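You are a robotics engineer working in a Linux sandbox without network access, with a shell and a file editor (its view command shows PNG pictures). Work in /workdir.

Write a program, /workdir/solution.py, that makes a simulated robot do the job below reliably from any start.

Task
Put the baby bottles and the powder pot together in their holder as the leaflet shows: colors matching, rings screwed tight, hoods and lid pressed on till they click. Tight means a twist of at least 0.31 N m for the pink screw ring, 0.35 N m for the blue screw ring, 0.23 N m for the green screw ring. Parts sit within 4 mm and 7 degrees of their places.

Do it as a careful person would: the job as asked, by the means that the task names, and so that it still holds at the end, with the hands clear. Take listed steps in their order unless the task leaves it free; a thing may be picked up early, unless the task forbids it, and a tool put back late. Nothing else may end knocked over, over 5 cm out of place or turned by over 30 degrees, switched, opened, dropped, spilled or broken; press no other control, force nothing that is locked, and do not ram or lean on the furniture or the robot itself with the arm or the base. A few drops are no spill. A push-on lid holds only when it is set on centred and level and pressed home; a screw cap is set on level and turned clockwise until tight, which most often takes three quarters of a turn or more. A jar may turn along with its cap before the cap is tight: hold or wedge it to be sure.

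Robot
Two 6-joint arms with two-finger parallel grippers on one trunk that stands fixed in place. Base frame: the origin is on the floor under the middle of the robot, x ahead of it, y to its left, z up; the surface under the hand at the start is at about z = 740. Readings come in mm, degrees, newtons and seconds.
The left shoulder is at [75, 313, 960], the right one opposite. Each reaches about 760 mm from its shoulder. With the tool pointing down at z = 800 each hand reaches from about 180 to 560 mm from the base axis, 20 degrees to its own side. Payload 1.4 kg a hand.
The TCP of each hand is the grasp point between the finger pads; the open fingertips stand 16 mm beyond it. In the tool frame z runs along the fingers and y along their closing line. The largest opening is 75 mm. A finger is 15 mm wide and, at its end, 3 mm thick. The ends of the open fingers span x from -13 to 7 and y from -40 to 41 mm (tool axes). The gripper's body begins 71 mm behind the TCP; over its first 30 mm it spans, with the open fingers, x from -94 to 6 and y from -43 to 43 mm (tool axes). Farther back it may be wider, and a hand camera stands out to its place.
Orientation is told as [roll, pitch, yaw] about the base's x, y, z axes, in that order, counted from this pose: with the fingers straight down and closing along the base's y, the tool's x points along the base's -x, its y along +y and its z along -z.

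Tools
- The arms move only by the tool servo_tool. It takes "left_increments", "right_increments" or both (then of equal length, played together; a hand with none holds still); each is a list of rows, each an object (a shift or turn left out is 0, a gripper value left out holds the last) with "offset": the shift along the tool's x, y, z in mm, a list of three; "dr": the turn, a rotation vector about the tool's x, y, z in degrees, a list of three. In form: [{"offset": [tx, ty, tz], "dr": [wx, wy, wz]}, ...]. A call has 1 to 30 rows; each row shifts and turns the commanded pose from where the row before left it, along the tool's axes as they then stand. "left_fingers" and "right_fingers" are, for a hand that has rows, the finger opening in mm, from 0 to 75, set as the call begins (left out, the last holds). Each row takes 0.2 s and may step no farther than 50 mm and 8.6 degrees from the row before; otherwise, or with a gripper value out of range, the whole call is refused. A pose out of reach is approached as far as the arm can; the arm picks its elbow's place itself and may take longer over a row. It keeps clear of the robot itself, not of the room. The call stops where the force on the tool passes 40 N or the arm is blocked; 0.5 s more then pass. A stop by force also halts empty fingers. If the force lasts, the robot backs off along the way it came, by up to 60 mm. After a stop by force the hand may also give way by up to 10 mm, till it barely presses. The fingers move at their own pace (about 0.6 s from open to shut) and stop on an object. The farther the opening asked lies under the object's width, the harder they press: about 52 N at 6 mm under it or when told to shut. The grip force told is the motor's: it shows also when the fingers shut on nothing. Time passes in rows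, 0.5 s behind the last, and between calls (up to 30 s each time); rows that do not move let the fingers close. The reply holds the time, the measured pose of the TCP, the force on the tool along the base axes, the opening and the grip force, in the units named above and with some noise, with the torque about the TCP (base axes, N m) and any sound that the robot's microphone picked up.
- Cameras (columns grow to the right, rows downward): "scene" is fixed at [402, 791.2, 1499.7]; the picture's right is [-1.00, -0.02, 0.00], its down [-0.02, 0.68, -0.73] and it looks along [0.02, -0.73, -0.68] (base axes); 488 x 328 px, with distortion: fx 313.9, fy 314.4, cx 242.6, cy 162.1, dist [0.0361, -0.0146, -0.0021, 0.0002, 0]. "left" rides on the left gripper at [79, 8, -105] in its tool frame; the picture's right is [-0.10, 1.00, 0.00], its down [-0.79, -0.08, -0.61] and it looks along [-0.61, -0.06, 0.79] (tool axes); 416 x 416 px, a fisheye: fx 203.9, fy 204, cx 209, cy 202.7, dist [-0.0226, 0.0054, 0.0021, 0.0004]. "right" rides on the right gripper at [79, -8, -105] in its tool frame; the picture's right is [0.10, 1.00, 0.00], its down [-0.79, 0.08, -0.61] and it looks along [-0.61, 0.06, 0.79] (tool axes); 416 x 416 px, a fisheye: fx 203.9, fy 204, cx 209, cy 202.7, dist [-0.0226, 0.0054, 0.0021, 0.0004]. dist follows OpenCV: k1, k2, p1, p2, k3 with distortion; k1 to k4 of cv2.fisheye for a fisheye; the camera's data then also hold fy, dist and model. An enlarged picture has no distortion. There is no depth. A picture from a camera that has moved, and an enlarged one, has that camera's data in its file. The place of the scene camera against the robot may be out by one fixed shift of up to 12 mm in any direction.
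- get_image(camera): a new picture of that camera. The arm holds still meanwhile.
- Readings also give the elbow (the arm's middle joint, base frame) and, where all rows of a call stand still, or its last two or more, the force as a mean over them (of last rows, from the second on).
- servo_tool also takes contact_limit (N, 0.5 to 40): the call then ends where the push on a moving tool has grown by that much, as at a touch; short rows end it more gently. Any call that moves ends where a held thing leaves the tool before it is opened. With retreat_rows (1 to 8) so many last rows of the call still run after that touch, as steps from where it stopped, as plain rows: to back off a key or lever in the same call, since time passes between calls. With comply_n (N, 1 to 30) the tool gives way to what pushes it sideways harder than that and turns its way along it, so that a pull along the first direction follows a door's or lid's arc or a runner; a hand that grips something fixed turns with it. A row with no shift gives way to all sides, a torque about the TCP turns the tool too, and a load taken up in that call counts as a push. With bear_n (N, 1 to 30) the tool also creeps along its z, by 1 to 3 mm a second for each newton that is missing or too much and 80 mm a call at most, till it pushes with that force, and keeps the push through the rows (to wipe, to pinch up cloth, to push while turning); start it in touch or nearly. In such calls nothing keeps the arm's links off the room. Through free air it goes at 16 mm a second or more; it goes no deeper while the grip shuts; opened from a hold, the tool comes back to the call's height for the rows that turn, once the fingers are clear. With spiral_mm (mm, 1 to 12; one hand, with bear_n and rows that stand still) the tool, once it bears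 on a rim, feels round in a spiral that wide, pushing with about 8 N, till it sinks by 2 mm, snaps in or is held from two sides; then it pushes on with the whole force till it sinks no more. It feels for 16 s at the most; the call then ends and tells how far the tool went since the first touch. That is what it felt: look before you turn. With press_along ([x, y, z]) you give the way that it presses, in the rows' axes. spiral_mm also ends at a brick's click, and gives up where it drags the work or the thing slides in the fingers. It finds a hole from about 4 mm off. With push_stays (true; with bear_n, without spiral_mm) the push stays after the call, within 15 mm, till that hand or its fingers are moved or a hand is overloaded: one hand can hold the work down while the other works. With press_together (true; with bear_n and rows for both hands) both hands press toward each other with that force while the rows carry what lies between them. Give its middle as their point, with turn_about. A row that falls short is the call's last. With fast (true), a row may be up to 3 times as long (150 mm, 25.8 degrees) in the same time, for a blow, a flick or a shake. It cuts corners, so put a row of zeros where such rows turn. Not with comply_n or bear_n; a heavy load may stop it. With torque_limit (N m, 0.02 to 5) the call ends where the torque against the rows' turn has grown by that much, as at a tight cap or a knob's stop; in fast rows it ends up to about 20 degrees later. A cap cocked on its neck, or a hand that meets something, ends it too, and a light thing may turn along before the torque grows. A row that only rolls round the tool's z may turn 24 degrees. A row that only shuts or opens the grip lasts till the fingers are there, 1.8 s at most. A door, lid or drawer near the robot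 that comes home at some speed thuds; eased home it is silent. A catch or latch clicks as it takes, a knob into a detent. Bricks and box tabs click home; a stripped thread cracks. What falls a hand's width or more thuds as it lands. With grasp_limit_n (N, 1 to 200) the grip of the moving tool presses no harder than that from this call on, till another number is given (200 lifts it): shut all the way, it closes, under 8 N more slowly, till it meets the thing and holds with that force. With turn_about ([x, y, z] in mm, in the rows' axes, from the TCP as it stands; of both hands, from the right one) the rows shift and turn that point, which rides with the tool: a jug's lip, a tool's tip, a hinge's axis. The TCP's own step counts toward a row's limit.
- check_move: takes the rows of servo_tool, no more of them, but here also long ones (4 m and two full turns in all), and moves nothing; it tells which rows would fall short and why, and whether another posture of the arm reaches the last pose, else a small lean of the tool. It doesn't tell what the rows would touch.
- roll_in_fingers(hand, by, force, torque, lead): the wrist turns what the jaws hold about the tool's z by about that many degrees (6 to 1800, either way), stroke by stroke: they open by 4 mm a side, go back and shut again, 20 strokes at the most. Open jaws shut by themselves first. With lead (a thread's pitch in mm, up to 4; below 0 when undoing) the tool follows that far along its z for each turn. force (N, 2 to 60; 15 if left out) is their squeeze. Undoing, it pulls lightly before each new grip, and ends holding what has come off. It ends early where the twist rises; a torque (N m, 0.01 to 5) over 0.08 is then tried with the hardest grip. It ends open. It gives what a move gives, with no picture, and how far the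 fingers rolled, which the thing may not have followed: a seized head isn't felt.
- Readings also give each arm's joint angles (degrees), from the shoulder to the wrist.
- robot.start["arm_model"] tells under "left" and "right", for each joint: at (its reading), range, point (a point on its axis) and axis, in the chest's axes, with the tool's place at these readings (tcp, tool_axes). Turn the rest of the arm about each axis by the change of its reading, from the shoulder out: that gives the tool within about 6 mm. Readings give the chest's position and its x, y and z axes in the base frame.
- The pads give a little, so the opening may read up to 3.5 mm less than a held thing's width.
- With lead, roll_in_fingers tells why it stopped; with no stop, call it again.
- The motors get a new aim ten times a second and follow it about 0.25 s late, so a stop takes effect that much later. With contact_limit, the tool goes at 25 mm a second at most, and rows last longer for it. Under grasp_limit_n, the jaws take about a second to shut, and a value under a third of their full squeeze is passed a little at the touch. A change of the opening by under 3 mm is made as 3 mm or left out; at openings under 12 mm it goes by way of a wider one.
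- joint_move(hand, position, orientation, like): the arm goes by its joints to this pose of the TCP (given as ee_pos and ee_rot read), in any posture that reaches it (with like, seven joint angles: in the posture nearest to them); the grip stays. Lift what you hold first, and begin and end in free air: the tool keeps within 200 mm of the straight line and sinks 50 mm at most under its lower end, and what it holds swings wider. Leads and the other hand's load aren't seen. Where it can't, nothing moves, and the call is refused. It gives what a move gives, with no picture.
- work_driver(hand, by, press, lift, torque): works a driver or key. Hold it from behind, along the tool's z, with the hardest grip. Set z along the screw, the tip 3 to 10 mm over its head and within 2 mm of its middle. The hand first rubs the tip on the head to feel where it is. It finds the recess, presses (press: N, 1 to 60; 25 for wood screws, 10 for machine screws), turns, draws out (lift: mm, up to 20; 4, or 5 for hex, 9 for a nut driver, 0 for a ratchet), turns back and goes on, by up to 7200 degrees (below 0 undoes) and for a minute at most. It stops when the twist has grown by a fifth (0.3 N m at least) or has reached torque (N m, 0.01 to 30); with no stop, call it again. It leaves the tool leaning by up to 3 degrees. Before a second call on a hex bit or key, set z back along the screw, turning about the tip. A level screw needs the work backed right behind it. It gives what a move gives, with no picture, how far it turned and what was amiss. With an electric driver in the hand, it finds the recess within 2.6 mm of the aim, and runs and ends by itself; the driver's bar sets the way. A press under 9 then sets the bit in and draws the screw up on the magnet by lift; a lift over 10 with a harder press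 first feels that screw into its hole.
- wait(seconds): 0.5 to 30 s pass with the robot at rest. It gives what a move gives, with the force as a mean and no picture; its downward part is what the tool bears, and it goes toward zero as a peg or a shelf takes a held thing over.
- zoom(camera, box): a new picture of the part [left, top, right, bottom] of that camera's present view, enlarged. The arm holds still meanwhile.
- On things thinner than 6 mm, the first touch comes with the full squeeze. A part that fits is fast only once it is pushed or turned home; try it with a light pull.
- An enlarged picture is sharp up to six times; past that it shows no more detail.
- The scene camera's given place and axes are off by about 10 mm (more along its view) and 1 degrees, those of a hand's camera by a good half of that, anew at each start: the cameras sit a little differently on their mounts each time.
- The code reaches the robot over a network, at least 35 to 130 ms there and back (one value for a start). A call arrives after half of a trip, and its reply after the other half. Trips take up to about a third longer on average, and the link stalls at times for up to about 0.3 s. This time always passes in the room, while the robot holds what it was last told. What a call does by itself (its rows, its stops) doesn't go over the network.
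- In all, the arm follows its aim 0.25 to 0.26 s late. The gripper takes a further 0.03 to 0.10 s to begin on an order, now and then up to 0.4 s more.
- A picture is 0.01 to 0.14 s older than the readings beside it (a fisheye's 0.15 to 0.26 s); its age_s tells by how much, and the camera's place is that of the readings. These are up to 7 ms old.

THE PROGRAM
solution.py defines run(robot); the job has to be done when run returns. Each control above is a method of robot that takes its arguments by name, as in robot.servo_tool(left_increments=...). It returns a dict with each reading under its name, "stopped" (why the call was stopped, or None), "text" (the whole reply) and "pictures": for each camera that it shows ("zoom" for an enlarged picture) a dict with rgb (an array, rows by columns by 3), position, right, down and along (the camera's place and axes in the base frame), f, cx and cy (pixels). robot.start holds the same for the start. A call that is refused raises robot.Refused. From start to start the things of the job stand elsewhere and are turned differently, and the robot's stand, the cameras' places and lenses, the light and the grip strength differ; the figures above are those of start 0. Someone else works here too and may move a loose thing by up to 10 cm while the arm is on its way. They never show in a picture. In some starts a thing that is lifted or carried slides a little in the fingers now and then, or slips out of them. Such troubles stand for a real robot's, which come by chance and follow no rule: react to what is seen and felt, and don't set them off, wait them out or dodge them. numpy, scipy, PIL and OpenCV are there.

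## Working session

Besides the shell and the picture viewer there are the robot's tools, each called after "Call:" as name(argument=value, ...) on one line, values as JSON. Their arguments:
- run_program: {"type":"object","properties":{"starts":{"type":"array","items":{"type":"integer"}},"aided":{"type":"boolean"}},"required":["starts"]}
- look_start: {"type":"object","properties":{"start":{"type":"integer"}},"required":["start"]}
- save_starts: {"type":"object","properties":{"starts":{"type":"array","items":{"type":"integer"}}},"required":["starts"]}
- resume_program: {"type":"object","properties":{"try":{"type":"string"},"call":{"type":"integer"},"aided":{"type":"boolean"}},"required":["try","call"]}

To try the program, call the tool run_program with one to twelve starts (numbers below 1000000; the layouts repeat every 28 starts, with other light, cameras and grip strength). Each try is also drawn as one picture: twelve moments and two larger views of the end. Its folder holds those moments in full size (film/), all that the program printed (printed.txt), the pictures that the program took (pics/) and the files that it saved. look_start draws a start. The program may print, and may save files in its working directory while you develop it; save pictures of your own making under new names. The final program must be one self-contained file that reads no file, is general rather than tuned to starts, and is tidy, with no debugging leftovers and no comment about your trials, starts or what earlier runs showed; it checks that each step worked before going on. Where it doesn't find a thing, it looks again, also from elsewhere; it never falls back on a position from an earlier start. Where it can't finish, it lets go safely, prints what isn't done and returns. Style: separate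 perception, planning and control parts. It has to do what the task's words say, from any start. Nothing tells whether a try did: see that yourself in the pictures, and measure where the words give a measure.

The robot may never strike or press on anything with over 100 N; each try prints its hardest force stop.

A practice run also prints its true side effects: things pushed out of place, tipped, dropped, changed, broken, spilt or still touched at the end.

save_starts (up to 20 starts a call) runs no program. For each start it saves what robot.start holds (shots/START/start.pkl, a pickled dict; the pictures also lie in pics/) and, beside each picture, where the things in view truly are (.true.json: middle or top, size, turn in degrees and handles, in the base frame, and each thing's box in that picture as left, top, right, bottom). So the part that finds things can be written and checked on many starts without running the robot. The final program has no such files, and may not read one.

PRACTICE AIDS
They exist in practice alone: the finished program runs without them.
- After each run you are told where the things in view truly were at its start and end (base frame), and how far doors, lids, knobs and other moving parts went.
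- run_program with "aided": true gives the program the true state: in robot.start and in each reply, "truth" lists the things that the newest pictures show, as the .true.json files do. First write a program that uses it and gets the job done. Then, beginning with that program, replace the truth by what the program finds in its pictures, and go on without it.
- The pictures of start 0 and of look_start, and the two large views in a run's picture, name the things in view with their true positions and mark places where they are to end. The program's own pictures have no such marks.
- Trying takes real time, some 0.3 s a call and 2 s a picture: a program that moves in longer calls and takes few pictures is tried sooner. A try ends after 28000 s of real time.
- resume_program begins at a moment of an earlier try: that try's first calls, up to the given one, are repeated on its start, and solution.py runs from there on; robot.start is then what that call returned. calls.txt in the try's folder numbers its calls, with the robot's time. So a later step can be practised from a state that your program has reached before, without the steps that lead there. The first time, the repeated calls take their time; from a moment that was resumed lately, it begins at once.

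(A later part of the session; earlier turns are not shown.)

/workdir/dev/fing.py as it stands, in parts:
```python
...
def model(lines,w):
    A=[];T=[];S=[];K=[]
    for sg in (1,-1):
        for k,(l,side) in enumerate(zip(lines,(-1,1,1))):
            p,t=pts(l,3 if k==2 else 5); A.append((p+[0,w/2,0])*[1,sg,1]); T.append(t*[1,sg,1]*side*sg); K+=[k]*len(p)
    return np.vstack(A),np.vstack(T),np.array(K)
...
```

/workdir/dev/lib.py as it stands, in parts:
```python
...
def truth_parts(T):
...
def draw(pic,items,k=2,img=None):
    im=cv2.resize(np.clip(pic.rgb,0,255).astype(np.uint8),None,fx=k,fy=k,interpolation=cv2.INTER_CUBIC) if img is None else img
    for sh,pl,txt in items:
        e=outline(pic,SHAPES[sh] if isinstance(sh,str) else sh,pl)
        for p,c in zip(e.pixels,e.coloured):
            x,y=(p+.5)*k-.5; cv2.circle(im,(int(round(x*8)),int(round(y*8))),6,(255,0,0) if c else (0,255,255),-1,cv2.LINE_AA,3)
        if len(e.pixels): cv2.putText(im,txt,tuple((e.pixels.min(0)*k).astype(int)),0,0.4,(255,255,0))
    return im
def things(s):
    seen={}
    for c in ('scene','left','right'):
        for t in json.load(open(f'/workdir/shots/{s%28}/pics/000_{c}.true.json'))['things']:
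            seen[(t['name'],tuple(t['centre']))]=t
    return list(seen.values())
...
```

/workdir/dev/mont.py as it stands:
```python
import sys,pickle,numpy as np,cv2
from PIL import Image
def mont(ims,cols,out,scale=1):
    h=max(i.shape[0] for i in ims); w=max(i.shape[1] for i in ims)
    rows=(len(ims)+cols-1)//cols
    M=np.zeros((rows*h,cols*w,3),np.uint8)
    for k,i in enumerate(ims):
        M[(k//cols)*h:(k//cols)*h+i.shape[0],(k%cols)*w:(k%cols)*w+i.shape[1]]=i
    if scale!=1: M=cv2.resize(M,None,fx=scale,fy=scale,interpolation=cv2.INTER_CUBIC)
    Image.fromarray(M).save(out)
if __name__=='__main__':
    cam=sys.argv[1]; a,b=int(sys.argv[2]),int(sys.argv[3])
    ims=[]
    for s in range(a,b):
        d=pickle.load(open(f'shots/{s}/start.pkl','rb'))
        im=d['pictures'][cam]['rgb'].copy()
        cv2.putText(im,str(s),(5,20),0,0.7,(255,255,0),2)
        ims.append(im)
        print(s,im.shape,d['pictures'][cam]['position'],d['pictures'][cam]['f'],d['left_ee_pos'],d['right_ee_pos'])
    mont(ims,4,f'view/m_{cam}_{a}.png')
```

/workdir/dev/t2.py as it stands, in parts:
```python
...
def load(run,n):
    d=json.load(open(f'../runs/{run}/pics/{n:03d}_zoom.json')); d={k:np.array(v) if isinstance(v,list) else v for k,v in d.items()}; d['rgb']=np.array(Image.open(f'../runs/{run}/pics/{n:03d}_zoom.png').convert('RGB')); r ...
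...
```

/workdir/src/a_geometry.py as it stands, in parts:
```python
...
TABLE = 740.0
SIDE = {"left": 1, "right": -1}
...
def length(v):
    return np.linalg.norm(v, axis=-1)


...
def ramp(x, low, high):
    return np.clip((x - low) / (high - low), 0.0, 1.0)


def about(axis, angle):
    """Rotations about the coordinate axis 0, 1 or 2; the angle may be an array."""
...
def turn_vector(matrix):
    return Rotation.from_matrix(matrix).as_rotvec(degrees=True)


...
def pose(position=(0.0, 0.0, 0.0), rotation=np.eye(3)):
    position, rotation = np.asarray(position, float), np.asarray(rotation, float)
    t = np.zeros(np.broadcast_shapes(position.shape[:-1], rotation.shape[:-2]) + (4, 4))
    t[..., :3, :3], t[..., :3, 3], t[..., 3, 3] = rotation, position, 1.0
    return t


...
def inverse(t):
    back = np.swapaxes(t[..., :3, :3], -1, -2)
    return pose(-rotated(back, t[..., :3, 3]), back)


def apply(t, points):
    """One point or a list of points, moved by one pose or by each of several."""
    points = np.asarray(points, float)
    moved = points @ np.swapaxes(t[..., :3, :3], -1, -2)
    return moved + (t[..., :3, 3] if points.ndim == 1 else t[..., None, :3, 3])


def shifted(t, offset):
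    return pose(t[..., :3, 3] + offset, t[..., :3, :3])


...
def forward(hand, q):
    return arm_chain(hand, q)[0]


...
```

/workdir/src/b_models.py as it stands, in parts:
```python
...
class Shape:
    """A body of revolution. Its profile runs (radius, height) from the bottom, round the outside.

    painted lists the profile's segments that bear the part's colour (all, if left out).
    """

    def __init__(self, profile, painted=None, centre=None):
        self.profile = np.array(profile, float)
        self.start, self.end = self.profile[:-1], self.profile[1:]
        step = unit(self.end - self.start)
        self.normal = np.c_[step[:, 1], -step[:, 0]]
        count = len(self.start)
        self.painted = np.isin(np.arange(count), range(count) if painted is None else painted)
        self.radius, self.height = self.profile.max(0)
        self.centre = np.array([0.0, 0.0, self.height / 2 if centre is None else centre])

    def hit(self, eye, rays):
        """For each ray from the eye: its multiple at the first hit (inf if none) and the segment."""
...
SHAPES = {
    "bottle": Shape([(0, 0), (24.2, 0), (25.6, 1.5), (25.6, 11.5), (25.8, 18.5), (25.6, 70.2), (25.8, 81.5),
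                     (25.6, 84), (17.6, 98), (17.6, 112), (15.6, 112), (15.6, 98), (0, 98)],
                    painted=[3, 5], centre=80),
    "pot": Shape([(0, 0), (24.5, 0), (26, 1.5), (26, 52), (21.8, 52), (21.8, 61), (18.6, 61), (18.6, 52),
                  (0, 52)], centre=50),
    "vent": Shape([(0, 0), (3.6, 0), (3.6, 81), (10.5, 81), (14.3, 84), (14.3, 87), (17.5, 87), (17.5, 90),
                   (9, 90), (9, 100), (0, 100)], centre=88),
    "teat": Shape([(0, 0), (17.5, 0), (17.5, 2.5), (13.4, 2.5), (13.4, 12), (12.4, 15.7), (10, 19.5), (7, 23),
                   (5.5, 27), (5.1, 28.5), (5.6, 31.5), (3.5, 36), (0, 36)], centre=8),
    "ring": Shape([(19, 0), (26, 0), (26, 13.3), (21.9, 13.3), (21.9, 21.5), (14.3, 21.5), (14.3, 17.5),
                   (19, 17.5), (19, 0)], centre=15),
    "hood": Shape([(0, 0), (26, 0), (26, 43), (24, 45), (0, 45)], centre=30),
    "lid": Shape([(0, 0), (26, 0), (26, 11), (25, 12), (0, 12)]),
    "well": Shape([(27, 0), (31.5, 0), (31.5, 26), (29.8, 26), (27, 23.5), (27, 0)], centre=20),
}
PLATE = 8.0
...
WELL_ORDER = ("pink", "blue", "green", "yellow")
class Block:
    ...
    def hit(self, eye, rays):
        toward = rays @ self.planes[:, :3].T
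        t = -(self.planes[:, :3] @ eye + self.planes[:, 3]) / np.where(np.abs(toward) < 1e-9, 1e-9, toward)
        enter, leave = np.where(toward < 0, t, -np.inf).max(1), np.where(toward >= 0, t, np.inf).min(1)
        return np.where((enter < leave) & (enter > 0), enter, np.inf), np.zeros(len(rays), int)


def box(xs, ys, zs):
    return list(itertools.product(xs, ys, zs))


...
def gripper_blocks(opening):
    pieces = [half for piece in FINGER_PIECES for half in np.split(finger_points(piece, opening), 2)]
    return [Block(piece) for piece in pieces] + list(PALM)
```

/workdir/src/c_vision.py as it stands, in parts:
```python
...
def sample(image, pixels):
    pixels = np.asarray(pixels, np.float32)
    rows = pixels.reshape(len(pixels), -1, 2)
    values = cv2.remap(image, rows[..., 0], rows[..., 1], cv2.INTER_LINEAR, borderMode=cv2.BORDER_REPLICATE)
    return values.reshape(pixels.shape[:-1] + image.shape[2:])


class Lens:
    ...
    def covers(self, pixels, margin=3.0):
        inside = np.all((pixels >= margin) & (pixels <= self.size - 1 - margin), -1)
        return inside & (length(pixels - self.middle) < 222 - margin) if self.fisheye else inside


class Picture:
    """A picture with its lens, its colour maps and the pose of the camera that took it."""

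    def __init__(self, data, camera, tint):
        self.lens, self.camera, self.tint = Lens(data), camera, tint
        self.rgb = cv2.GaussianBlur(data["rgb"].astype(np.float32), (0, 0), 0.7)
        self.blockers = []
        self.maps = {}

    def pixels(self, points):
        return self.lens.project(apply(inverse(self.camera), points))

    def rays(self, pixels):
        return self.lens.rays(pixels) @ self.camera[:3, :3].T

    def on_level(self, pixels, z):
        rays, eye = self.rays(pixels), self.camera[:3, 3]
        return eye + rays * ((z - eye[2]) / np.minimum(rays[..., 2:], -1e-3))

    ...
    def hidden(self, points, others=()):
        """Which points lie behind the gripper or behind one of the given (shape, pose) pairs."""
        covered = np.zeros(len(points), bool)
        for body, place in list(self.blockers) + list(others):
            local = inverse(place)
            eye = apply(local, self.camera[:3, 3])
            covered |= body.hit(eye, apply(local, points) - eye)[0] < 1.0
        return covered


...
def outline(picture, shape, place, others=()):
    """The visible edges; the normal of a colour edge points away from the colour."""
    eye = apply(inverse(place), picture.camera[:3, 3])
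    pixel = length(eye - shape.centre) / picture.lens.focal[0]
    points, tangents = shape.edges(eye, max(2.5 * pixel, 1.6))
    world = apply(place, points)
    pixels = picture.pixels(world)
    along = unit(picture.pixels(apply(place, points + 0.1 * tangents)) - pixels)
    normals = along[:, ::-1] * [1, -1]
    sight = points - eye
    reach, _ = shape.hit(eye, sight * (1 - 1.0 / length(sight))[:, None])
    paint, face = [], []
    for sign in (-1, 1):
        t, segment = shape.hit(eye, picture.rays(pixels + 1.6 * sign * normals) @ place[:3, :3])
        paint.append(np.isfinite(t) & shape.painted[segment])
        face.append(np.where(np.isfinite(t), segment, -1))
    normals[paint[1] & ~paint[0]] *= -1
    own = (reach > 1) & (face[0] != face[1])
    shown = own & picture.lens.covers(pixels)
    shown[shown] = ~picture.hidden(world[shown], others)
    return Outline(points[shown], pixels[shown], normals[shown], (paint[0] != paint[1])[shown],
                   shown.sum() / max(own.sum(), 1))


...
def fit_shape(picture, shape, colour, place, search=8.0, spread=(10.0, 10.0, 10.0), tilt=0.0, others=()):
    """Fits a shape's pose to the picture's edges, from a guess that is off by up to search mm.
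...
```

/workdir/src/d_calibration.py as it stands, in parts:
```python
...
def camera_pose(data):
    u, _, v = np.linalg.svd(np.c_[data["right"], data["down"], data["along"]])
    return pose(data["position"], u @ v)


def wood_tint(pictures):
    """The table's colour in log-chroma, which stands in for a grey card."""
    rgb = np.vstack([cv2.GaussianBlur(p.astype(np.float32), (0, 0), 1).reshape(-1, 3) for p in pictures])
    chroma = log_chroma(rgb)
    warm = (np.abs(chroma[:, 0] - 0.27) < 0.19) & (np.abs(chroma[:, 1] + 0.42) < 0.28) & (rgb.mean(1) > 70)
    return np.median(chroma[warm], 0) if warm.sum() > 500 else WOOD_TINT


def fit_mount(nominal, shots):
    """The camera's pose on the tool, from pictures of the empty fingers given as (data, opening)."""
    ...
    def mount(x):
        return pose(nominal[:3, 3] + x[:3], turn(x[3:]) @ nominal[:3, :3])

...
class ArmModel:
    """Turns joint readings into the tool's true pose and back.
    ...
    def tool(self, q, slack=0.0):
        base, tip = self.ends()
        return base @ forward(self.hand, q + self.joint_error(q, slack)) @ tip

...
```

View /workdir/view/a.png

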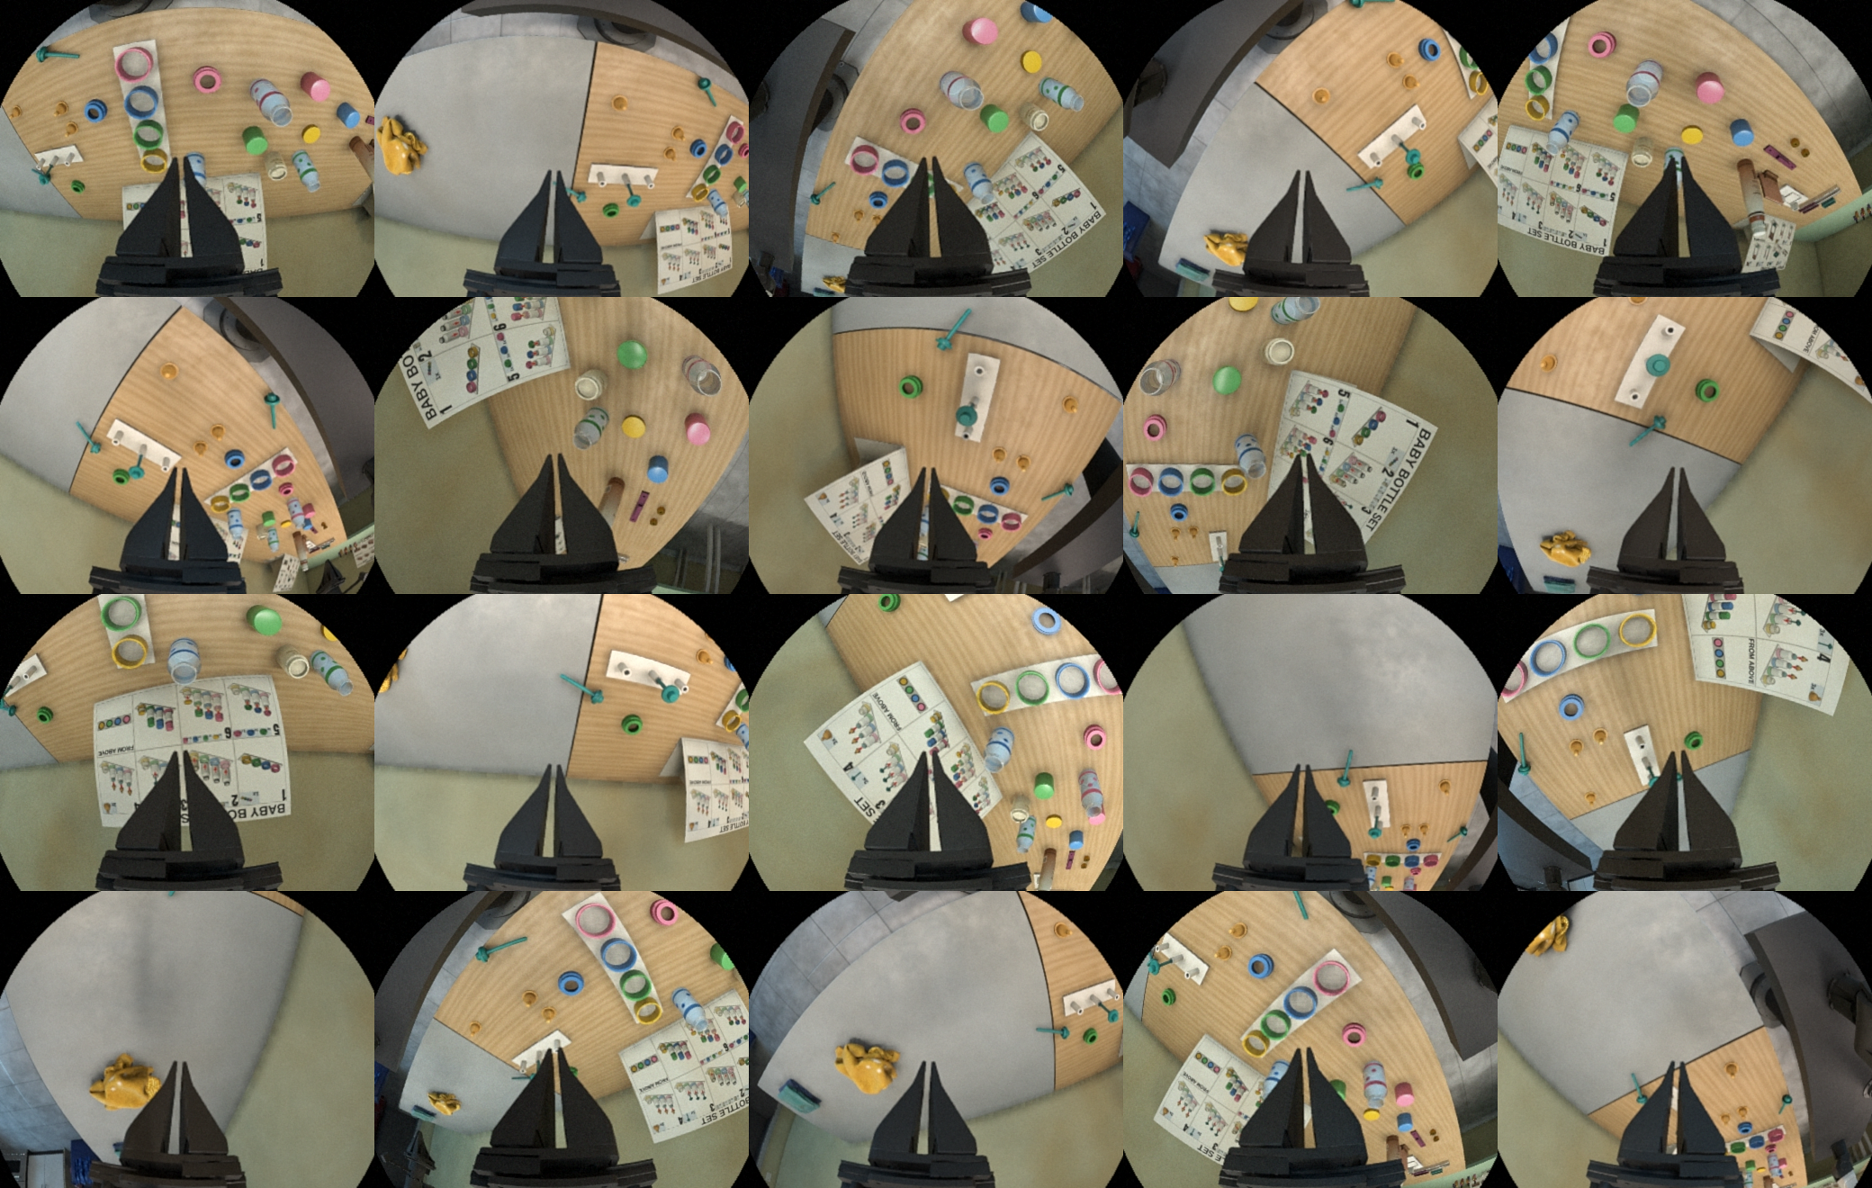

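```bash
cd /workdir && python3 - <<'EOF'
s=open('src/c_vision.py').read()
s=s.replace('''    """A picture with its lens, its colour maps and the pose of the camera that took it."""

    def __init__(self, data, camera, tint):
        self.lens, self.camera, self.tint = Lens(data), camera, tint
        self.rgb = cv2.GaussianBlur(data["rgb"].astype(np.float32), (0, 0), 0.7)
        self.blockers = []
        self.maps = {}
''','''    """A hand camera's picture with its lens, its colour maps and the arm's state when it was taken."""

    def __init__(self, data, arm):
        self.lens, self.tint = Lens(data), arm.tint
        self.model, self.q, self.slack = arm.model, arm.q, arm.slack
        self.rgb = cv2.GaussianBlur(data["rgb"].astype(np.float32), (0, 0), 0.7)
        self.gripper = gripper_blocks(arm.opening)
        self.maps = {}
        self.locate()

    def locate(self):
        self.tool = self.model.tool(self.q, self.slack)
        self.camera = self.tool @ self.model.mount
        self.eye = self.camera[:3, 3]

    def pixel_size(self, point):
        return length(point - self.eye) / self.lens.focal[0]
''')
s=s.replace('''        rays, eye = self.rays(pixels), self.camera[:3, 3]
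        return eye + rays * ((z - eye[2]) / np.minimum(rays[..., 2:], -1e-3))''','''        rays = self.rays(pixels)
        return self.eye + rays * ((z - self.eye[2]) / np.minimum(rays[..., 2:], -1e-3))''')
s=s.replace("for body, place in list(self.blockers) + list(others):","for body, place in [(block, self.tool) for block in self.gripper] + list(others):")
s=s.replace("apply(local, self.camera[:3, 3])","apply(local, self.eye)").replace("picture.camera[:3, 3]","picture.eye")
s=s.replace("pixel = length(centre - picture.eye) / picture.lens.focal[0]","pixel = picture.pixel_size(centre)")
open('src/c_vision.py','w').write(s)
EOF
cat > src/e_search.py <<'EOF'


# =============================================================================
# Perception: finding the parts
# =============================================================================

BOTTLE_COLOURS = ("pink", "blue", "green")
KIT = ([("well", colour) for colour in WELL_ORDER]
       + [(kind, colour) for kind in ("bottle", "ring", "hood") for colour in BOTTLE_COLOURS]
       + [("pot", "cream"), ("lid", "yellow")] + 3 * [("vent", "teal"), ("teat", "amber")])

# The ways in which a part may rest: the tilt of its axis and the height of its origin over the table.
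USUAL_RESTS = {"well": [(0, PLATE)], "vent": [(81, 3.6), (0, 10)]}


@dataclass(eq=False)
class Part:
    kind: str
    colour: str
    pose: np.ndarray
    score: float = 0.0

    @property
    def shape(self):
        return SHAPES[self.kind]

    @property
    def centre(self):
        return apply(self.pose, self.shape.centre)

    @property
    def axis(self):
        return self.pose[:3, 2]

    @property
    def name(self):
        return f"{self.colour} {self.kind}"


@dataclass
class Sighting:
    picture: Picture
    kind: str
    colour: str
    seen: np.ndarray
    score: float

    @property
    def part(self):
        return Part(self.kind, self.colour, self.picture.camera @ self.seen, self.score)


def silhouette(picture, shape, place, others=(), count=26):
    """Pixels in and around a shape, which of them should bear its colour, and which lie on it at all."""
    middle = apply(place, shape.height / 2 * Z)
    corners = picture.pixels(apply(place, box([-shape.radius, shape.radius], [-shape.radius, shape.radius],
                                              [0, shape.height])))
    low, high = corners.min(0) - 2, corners.max(0) + 2
    pixels = np.stack(np.meshgrid(*np.linspace(low, high, count).T), -1).reshape(-1, 2)
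    rays = picture.rays(pixels)
    t, segment = shape.hit(apply(inverse(place), picture.eye), rays @ place[:3, :3])
    on = np.isfinite(t)
    points = picture.eye + rays * np.where(on, t - 0.5, length(middle - picture.eye))[:, None]
    shown = picture.lens.covers(pixels) & ~picture.hidden(points, others)
    return pixels[shown], (on & shape.painted[segment])[shown], on[shown]


def overlap(picture, shape, colour, place, others=()):
    """How well the colour fills the shape's painted faces, and only those, from 0 to 1."""
    pixels, painted, on = silhouette(picture, shape, place, others, 40 if shape.height > 90 else 26)
    if painted.sum() < 6:
        return 0.0
    match = sample(picture.colour(colour), pixels[:, None])[:, 0]
    stray = match[~painted] * np.where(on[~painted], 0.3, 1.0)
    return float(match[painted].sum() / (painted.sum() + stray.sum()))


def blobs(picture, colour):
    """Middle and area in mm2 of each patch of a colour that may be a thing on the table."""
    mask = (picture.colour(colour) > 0.5).astype(np.uint8)
    _, _, stats, middles = cv2.connectedComponentsWithStats(mask)
    for middle, count in zip(middles[1:], stats[1:, cv2.CC_STAT_AREA]):
        spot = picture.on_level(middle, TABLE + 30)
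        if count >= 12 and 100 < spot[0] < 1000 and abs(spot[1]) < 950:
            yield middle, count * picture.pixel_size(spot) ** 2


def resting_guesses(picture, shape, middle, rests):
    """Poses in which the shape would put its colour at the given pixel."""
    for tilt, height in rests:
        for azimuth in range(0, 360, 15) if 0 < tilt < 180 else [0]:
            rest = pose((TABLE + height) * Z, about(2, azimuth) @ about(1, tilt))
            mark = apply(rest, shape.mark)
            yield shifted(rest, picture.on_level(middle, mark[2]) - mark)


def judge(picture, kind, colour, guess, search, others=(), loose=6.0):
    """Fits a part near a guess and scores the fit."""
    shape = SHAPES[kind]
    lying = abs(guess[2, 2]) < 0.9
    fit = fit_shape(picture, shape, colour, guess, search, (30, 30, loose), 8.0 * lying, others)
    score = np.sqrt(fit.quality * overlap(picture, shape, colour, fit.pose, others)) * ramp(fit.share, 0.3, 0.7)
    return Sighting(picture, kind, colour, inverse(picture.camera) @ fit.pose, float(score))


def detect(picture, wanted, rests=USUAL_RESTS):
    """All that looks like one of the wanted (kind, colour) pairs."""
    found = []
    for colour in sorted({colour for _, colour in wanted}):
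        for middle, area in blobs(picture, colour):
            for kind in sorted({kind for kind, own in wanted if own == colour}):
                shape = SHAPES[kind]
                if not 0.2 * shape.patch < area < 2.6 * shape.patch:
                    continue
                guesses = resting_guesses(picture, shape, middle, rests.get(kind, [(0, 0)]))
                rough, guess = max(((overlap(picture, shape, colour, g), g) for g in guesses), key=lambda v: v[0])
                if rough > 0.12:
                    found.append(judge(picture, kind, colour, guess, 14.0))
    return [sighting for sighting in found if sighting.score > 0.3]
EOF
python3 - <<'EOF'
s=open('/workdir/src/b_models.py').read()
s=s.replace('''    painted lists the profile's segments that bear the part's colour (all, if left out).
    """

    def __init__(self, profile, painted=None, centre=None):''','''    painted lists the profile's segments that bear the part's colour (all, if left out). The largest patch of
    that colour has its middle at the height mark and shows an area of about patch mm2.
    """

    def __init__(self, profile, patch, mark, painted=None, centre=None):''')
s=s.replace("        self.centre = np.array([0.0, 0.0, self.height / 2 if centre is None else centre])","        self.patch, self.mark = patch, mark * Z\n        self.centre = (self.height / 2 if centre is None else centre) * Z")
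s=s.replace("painted=[3, 5], centre=80","560, 76, painted=[3, 5], centre=80").replace("(0, 52)], centre=50","(0, 52)], 3200, 32, centre=50").replace("(0, 100)], centre=88","(0, 100)], 1050, 72, centre=88")
s=s.replace("(0, 36)], centre=8","(0, 36)], 1000, 9, centre=8").replace("(19, 0)], centre=15","(19, 0)], 1900, 11, centre=15").replace("(0, 45)], centre=30","(0, 45)], 3000, 23, centre=30").replace("(0, 12)]),","(0, 12)], 2200, 6),").replace("(27, 0)], centre=20","(27, 0)], 2200, 13, centre=20")
open('/workdir/src/b_models.py','w').write(s)
EOF
cat >> dev/lib.py <<'EOF'
class FakeArm: pass
def load_survey(s,run='011'):
    L=pickle.load(open(f'/workdir/runs/{run}_start{s}/log.pkl','rb')); pics=[]; arms={}
    for h in SIDE:
        l=[x for x in L if x['h']==h]; st=l[0]
        nominal=inverse(forward(h,st['q']))@camera_pose(st['pic'])
        a=FakeArm(); a.model=ArmModel(h,fit_mount(nominal,[(x['pic'],x['w']) for x in l if x['tag']=='finger'])); a.nominal=nominal
        a.tint=wood_tint([x['pic']['rgb'] for x in l if x['tag']=='survey']); arms[h]=a
        for x in l:
            if x['tag']=='survey' or x['tag']=='start':
                a.q,a.slack,a.opening=x['q'],x['slack'],x['w']; pics.append(Picture(x['pic'],a))
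    return arms,pics
def truth_list(s):
    out=[(k,c,apply(p,SHAPES[k].centre)) for k,c,p in truth_parts(things(s))]
    for t in things(s):
        if 'vent' in t['name']: out.append(('vent','teal',np.array(t['centre'],float)))
    return out
EOF
cat > dev/t6.py <<'EOF'
from lib import *
for s in map(int,sys.argv[1:]):
    t0=time.time(); arms,pics=load_survey(s); t1=time.time()
    for h,a in arms.items(): print(h,a.model.mount[:3,3]-a.nominal[:3,3],turn_vector(a.model.mount[:3,:3]@a.nominal[:3,:3].T),a.tint)
    S=[detect(p,KIT) for p in pics]; print('time',t1-t0,time.time()-t1,sum(map(len,S)))
    ims=[draw(p,[(x.kind,x.part.pose,'%s%.0f'%(x.kind[0],x.score*100)) for x in ss],k=1.6)[:480] for p,ss in zip(pics,S)]
    mont([ims[i] for i in (1,3,5,7,12,16)],3,'../view/a.png')
EOF
cd dev && python3 t6.py 20 9
```

```text
left [-6.09 -2.63  5.83] [-0.49 -0.25  0.25] [ 0.18 -0.32]
right [ 0.38  0.84 -2.45] [0.28 0.34 0.43] [ 0.13 -0.27]
time 0.5501940250396729 15.553968906402588 501
left [-7.48  1.21  4.66] [-0.76 -0.37 -0.89] [ 0.15 -0.31]
right [ 7.33  6.29 -0.59] [ 0.08 -0.12  0.05] [ 0.2  -0.33]
time 0.5157537460327148 14.258466720581055 437
```

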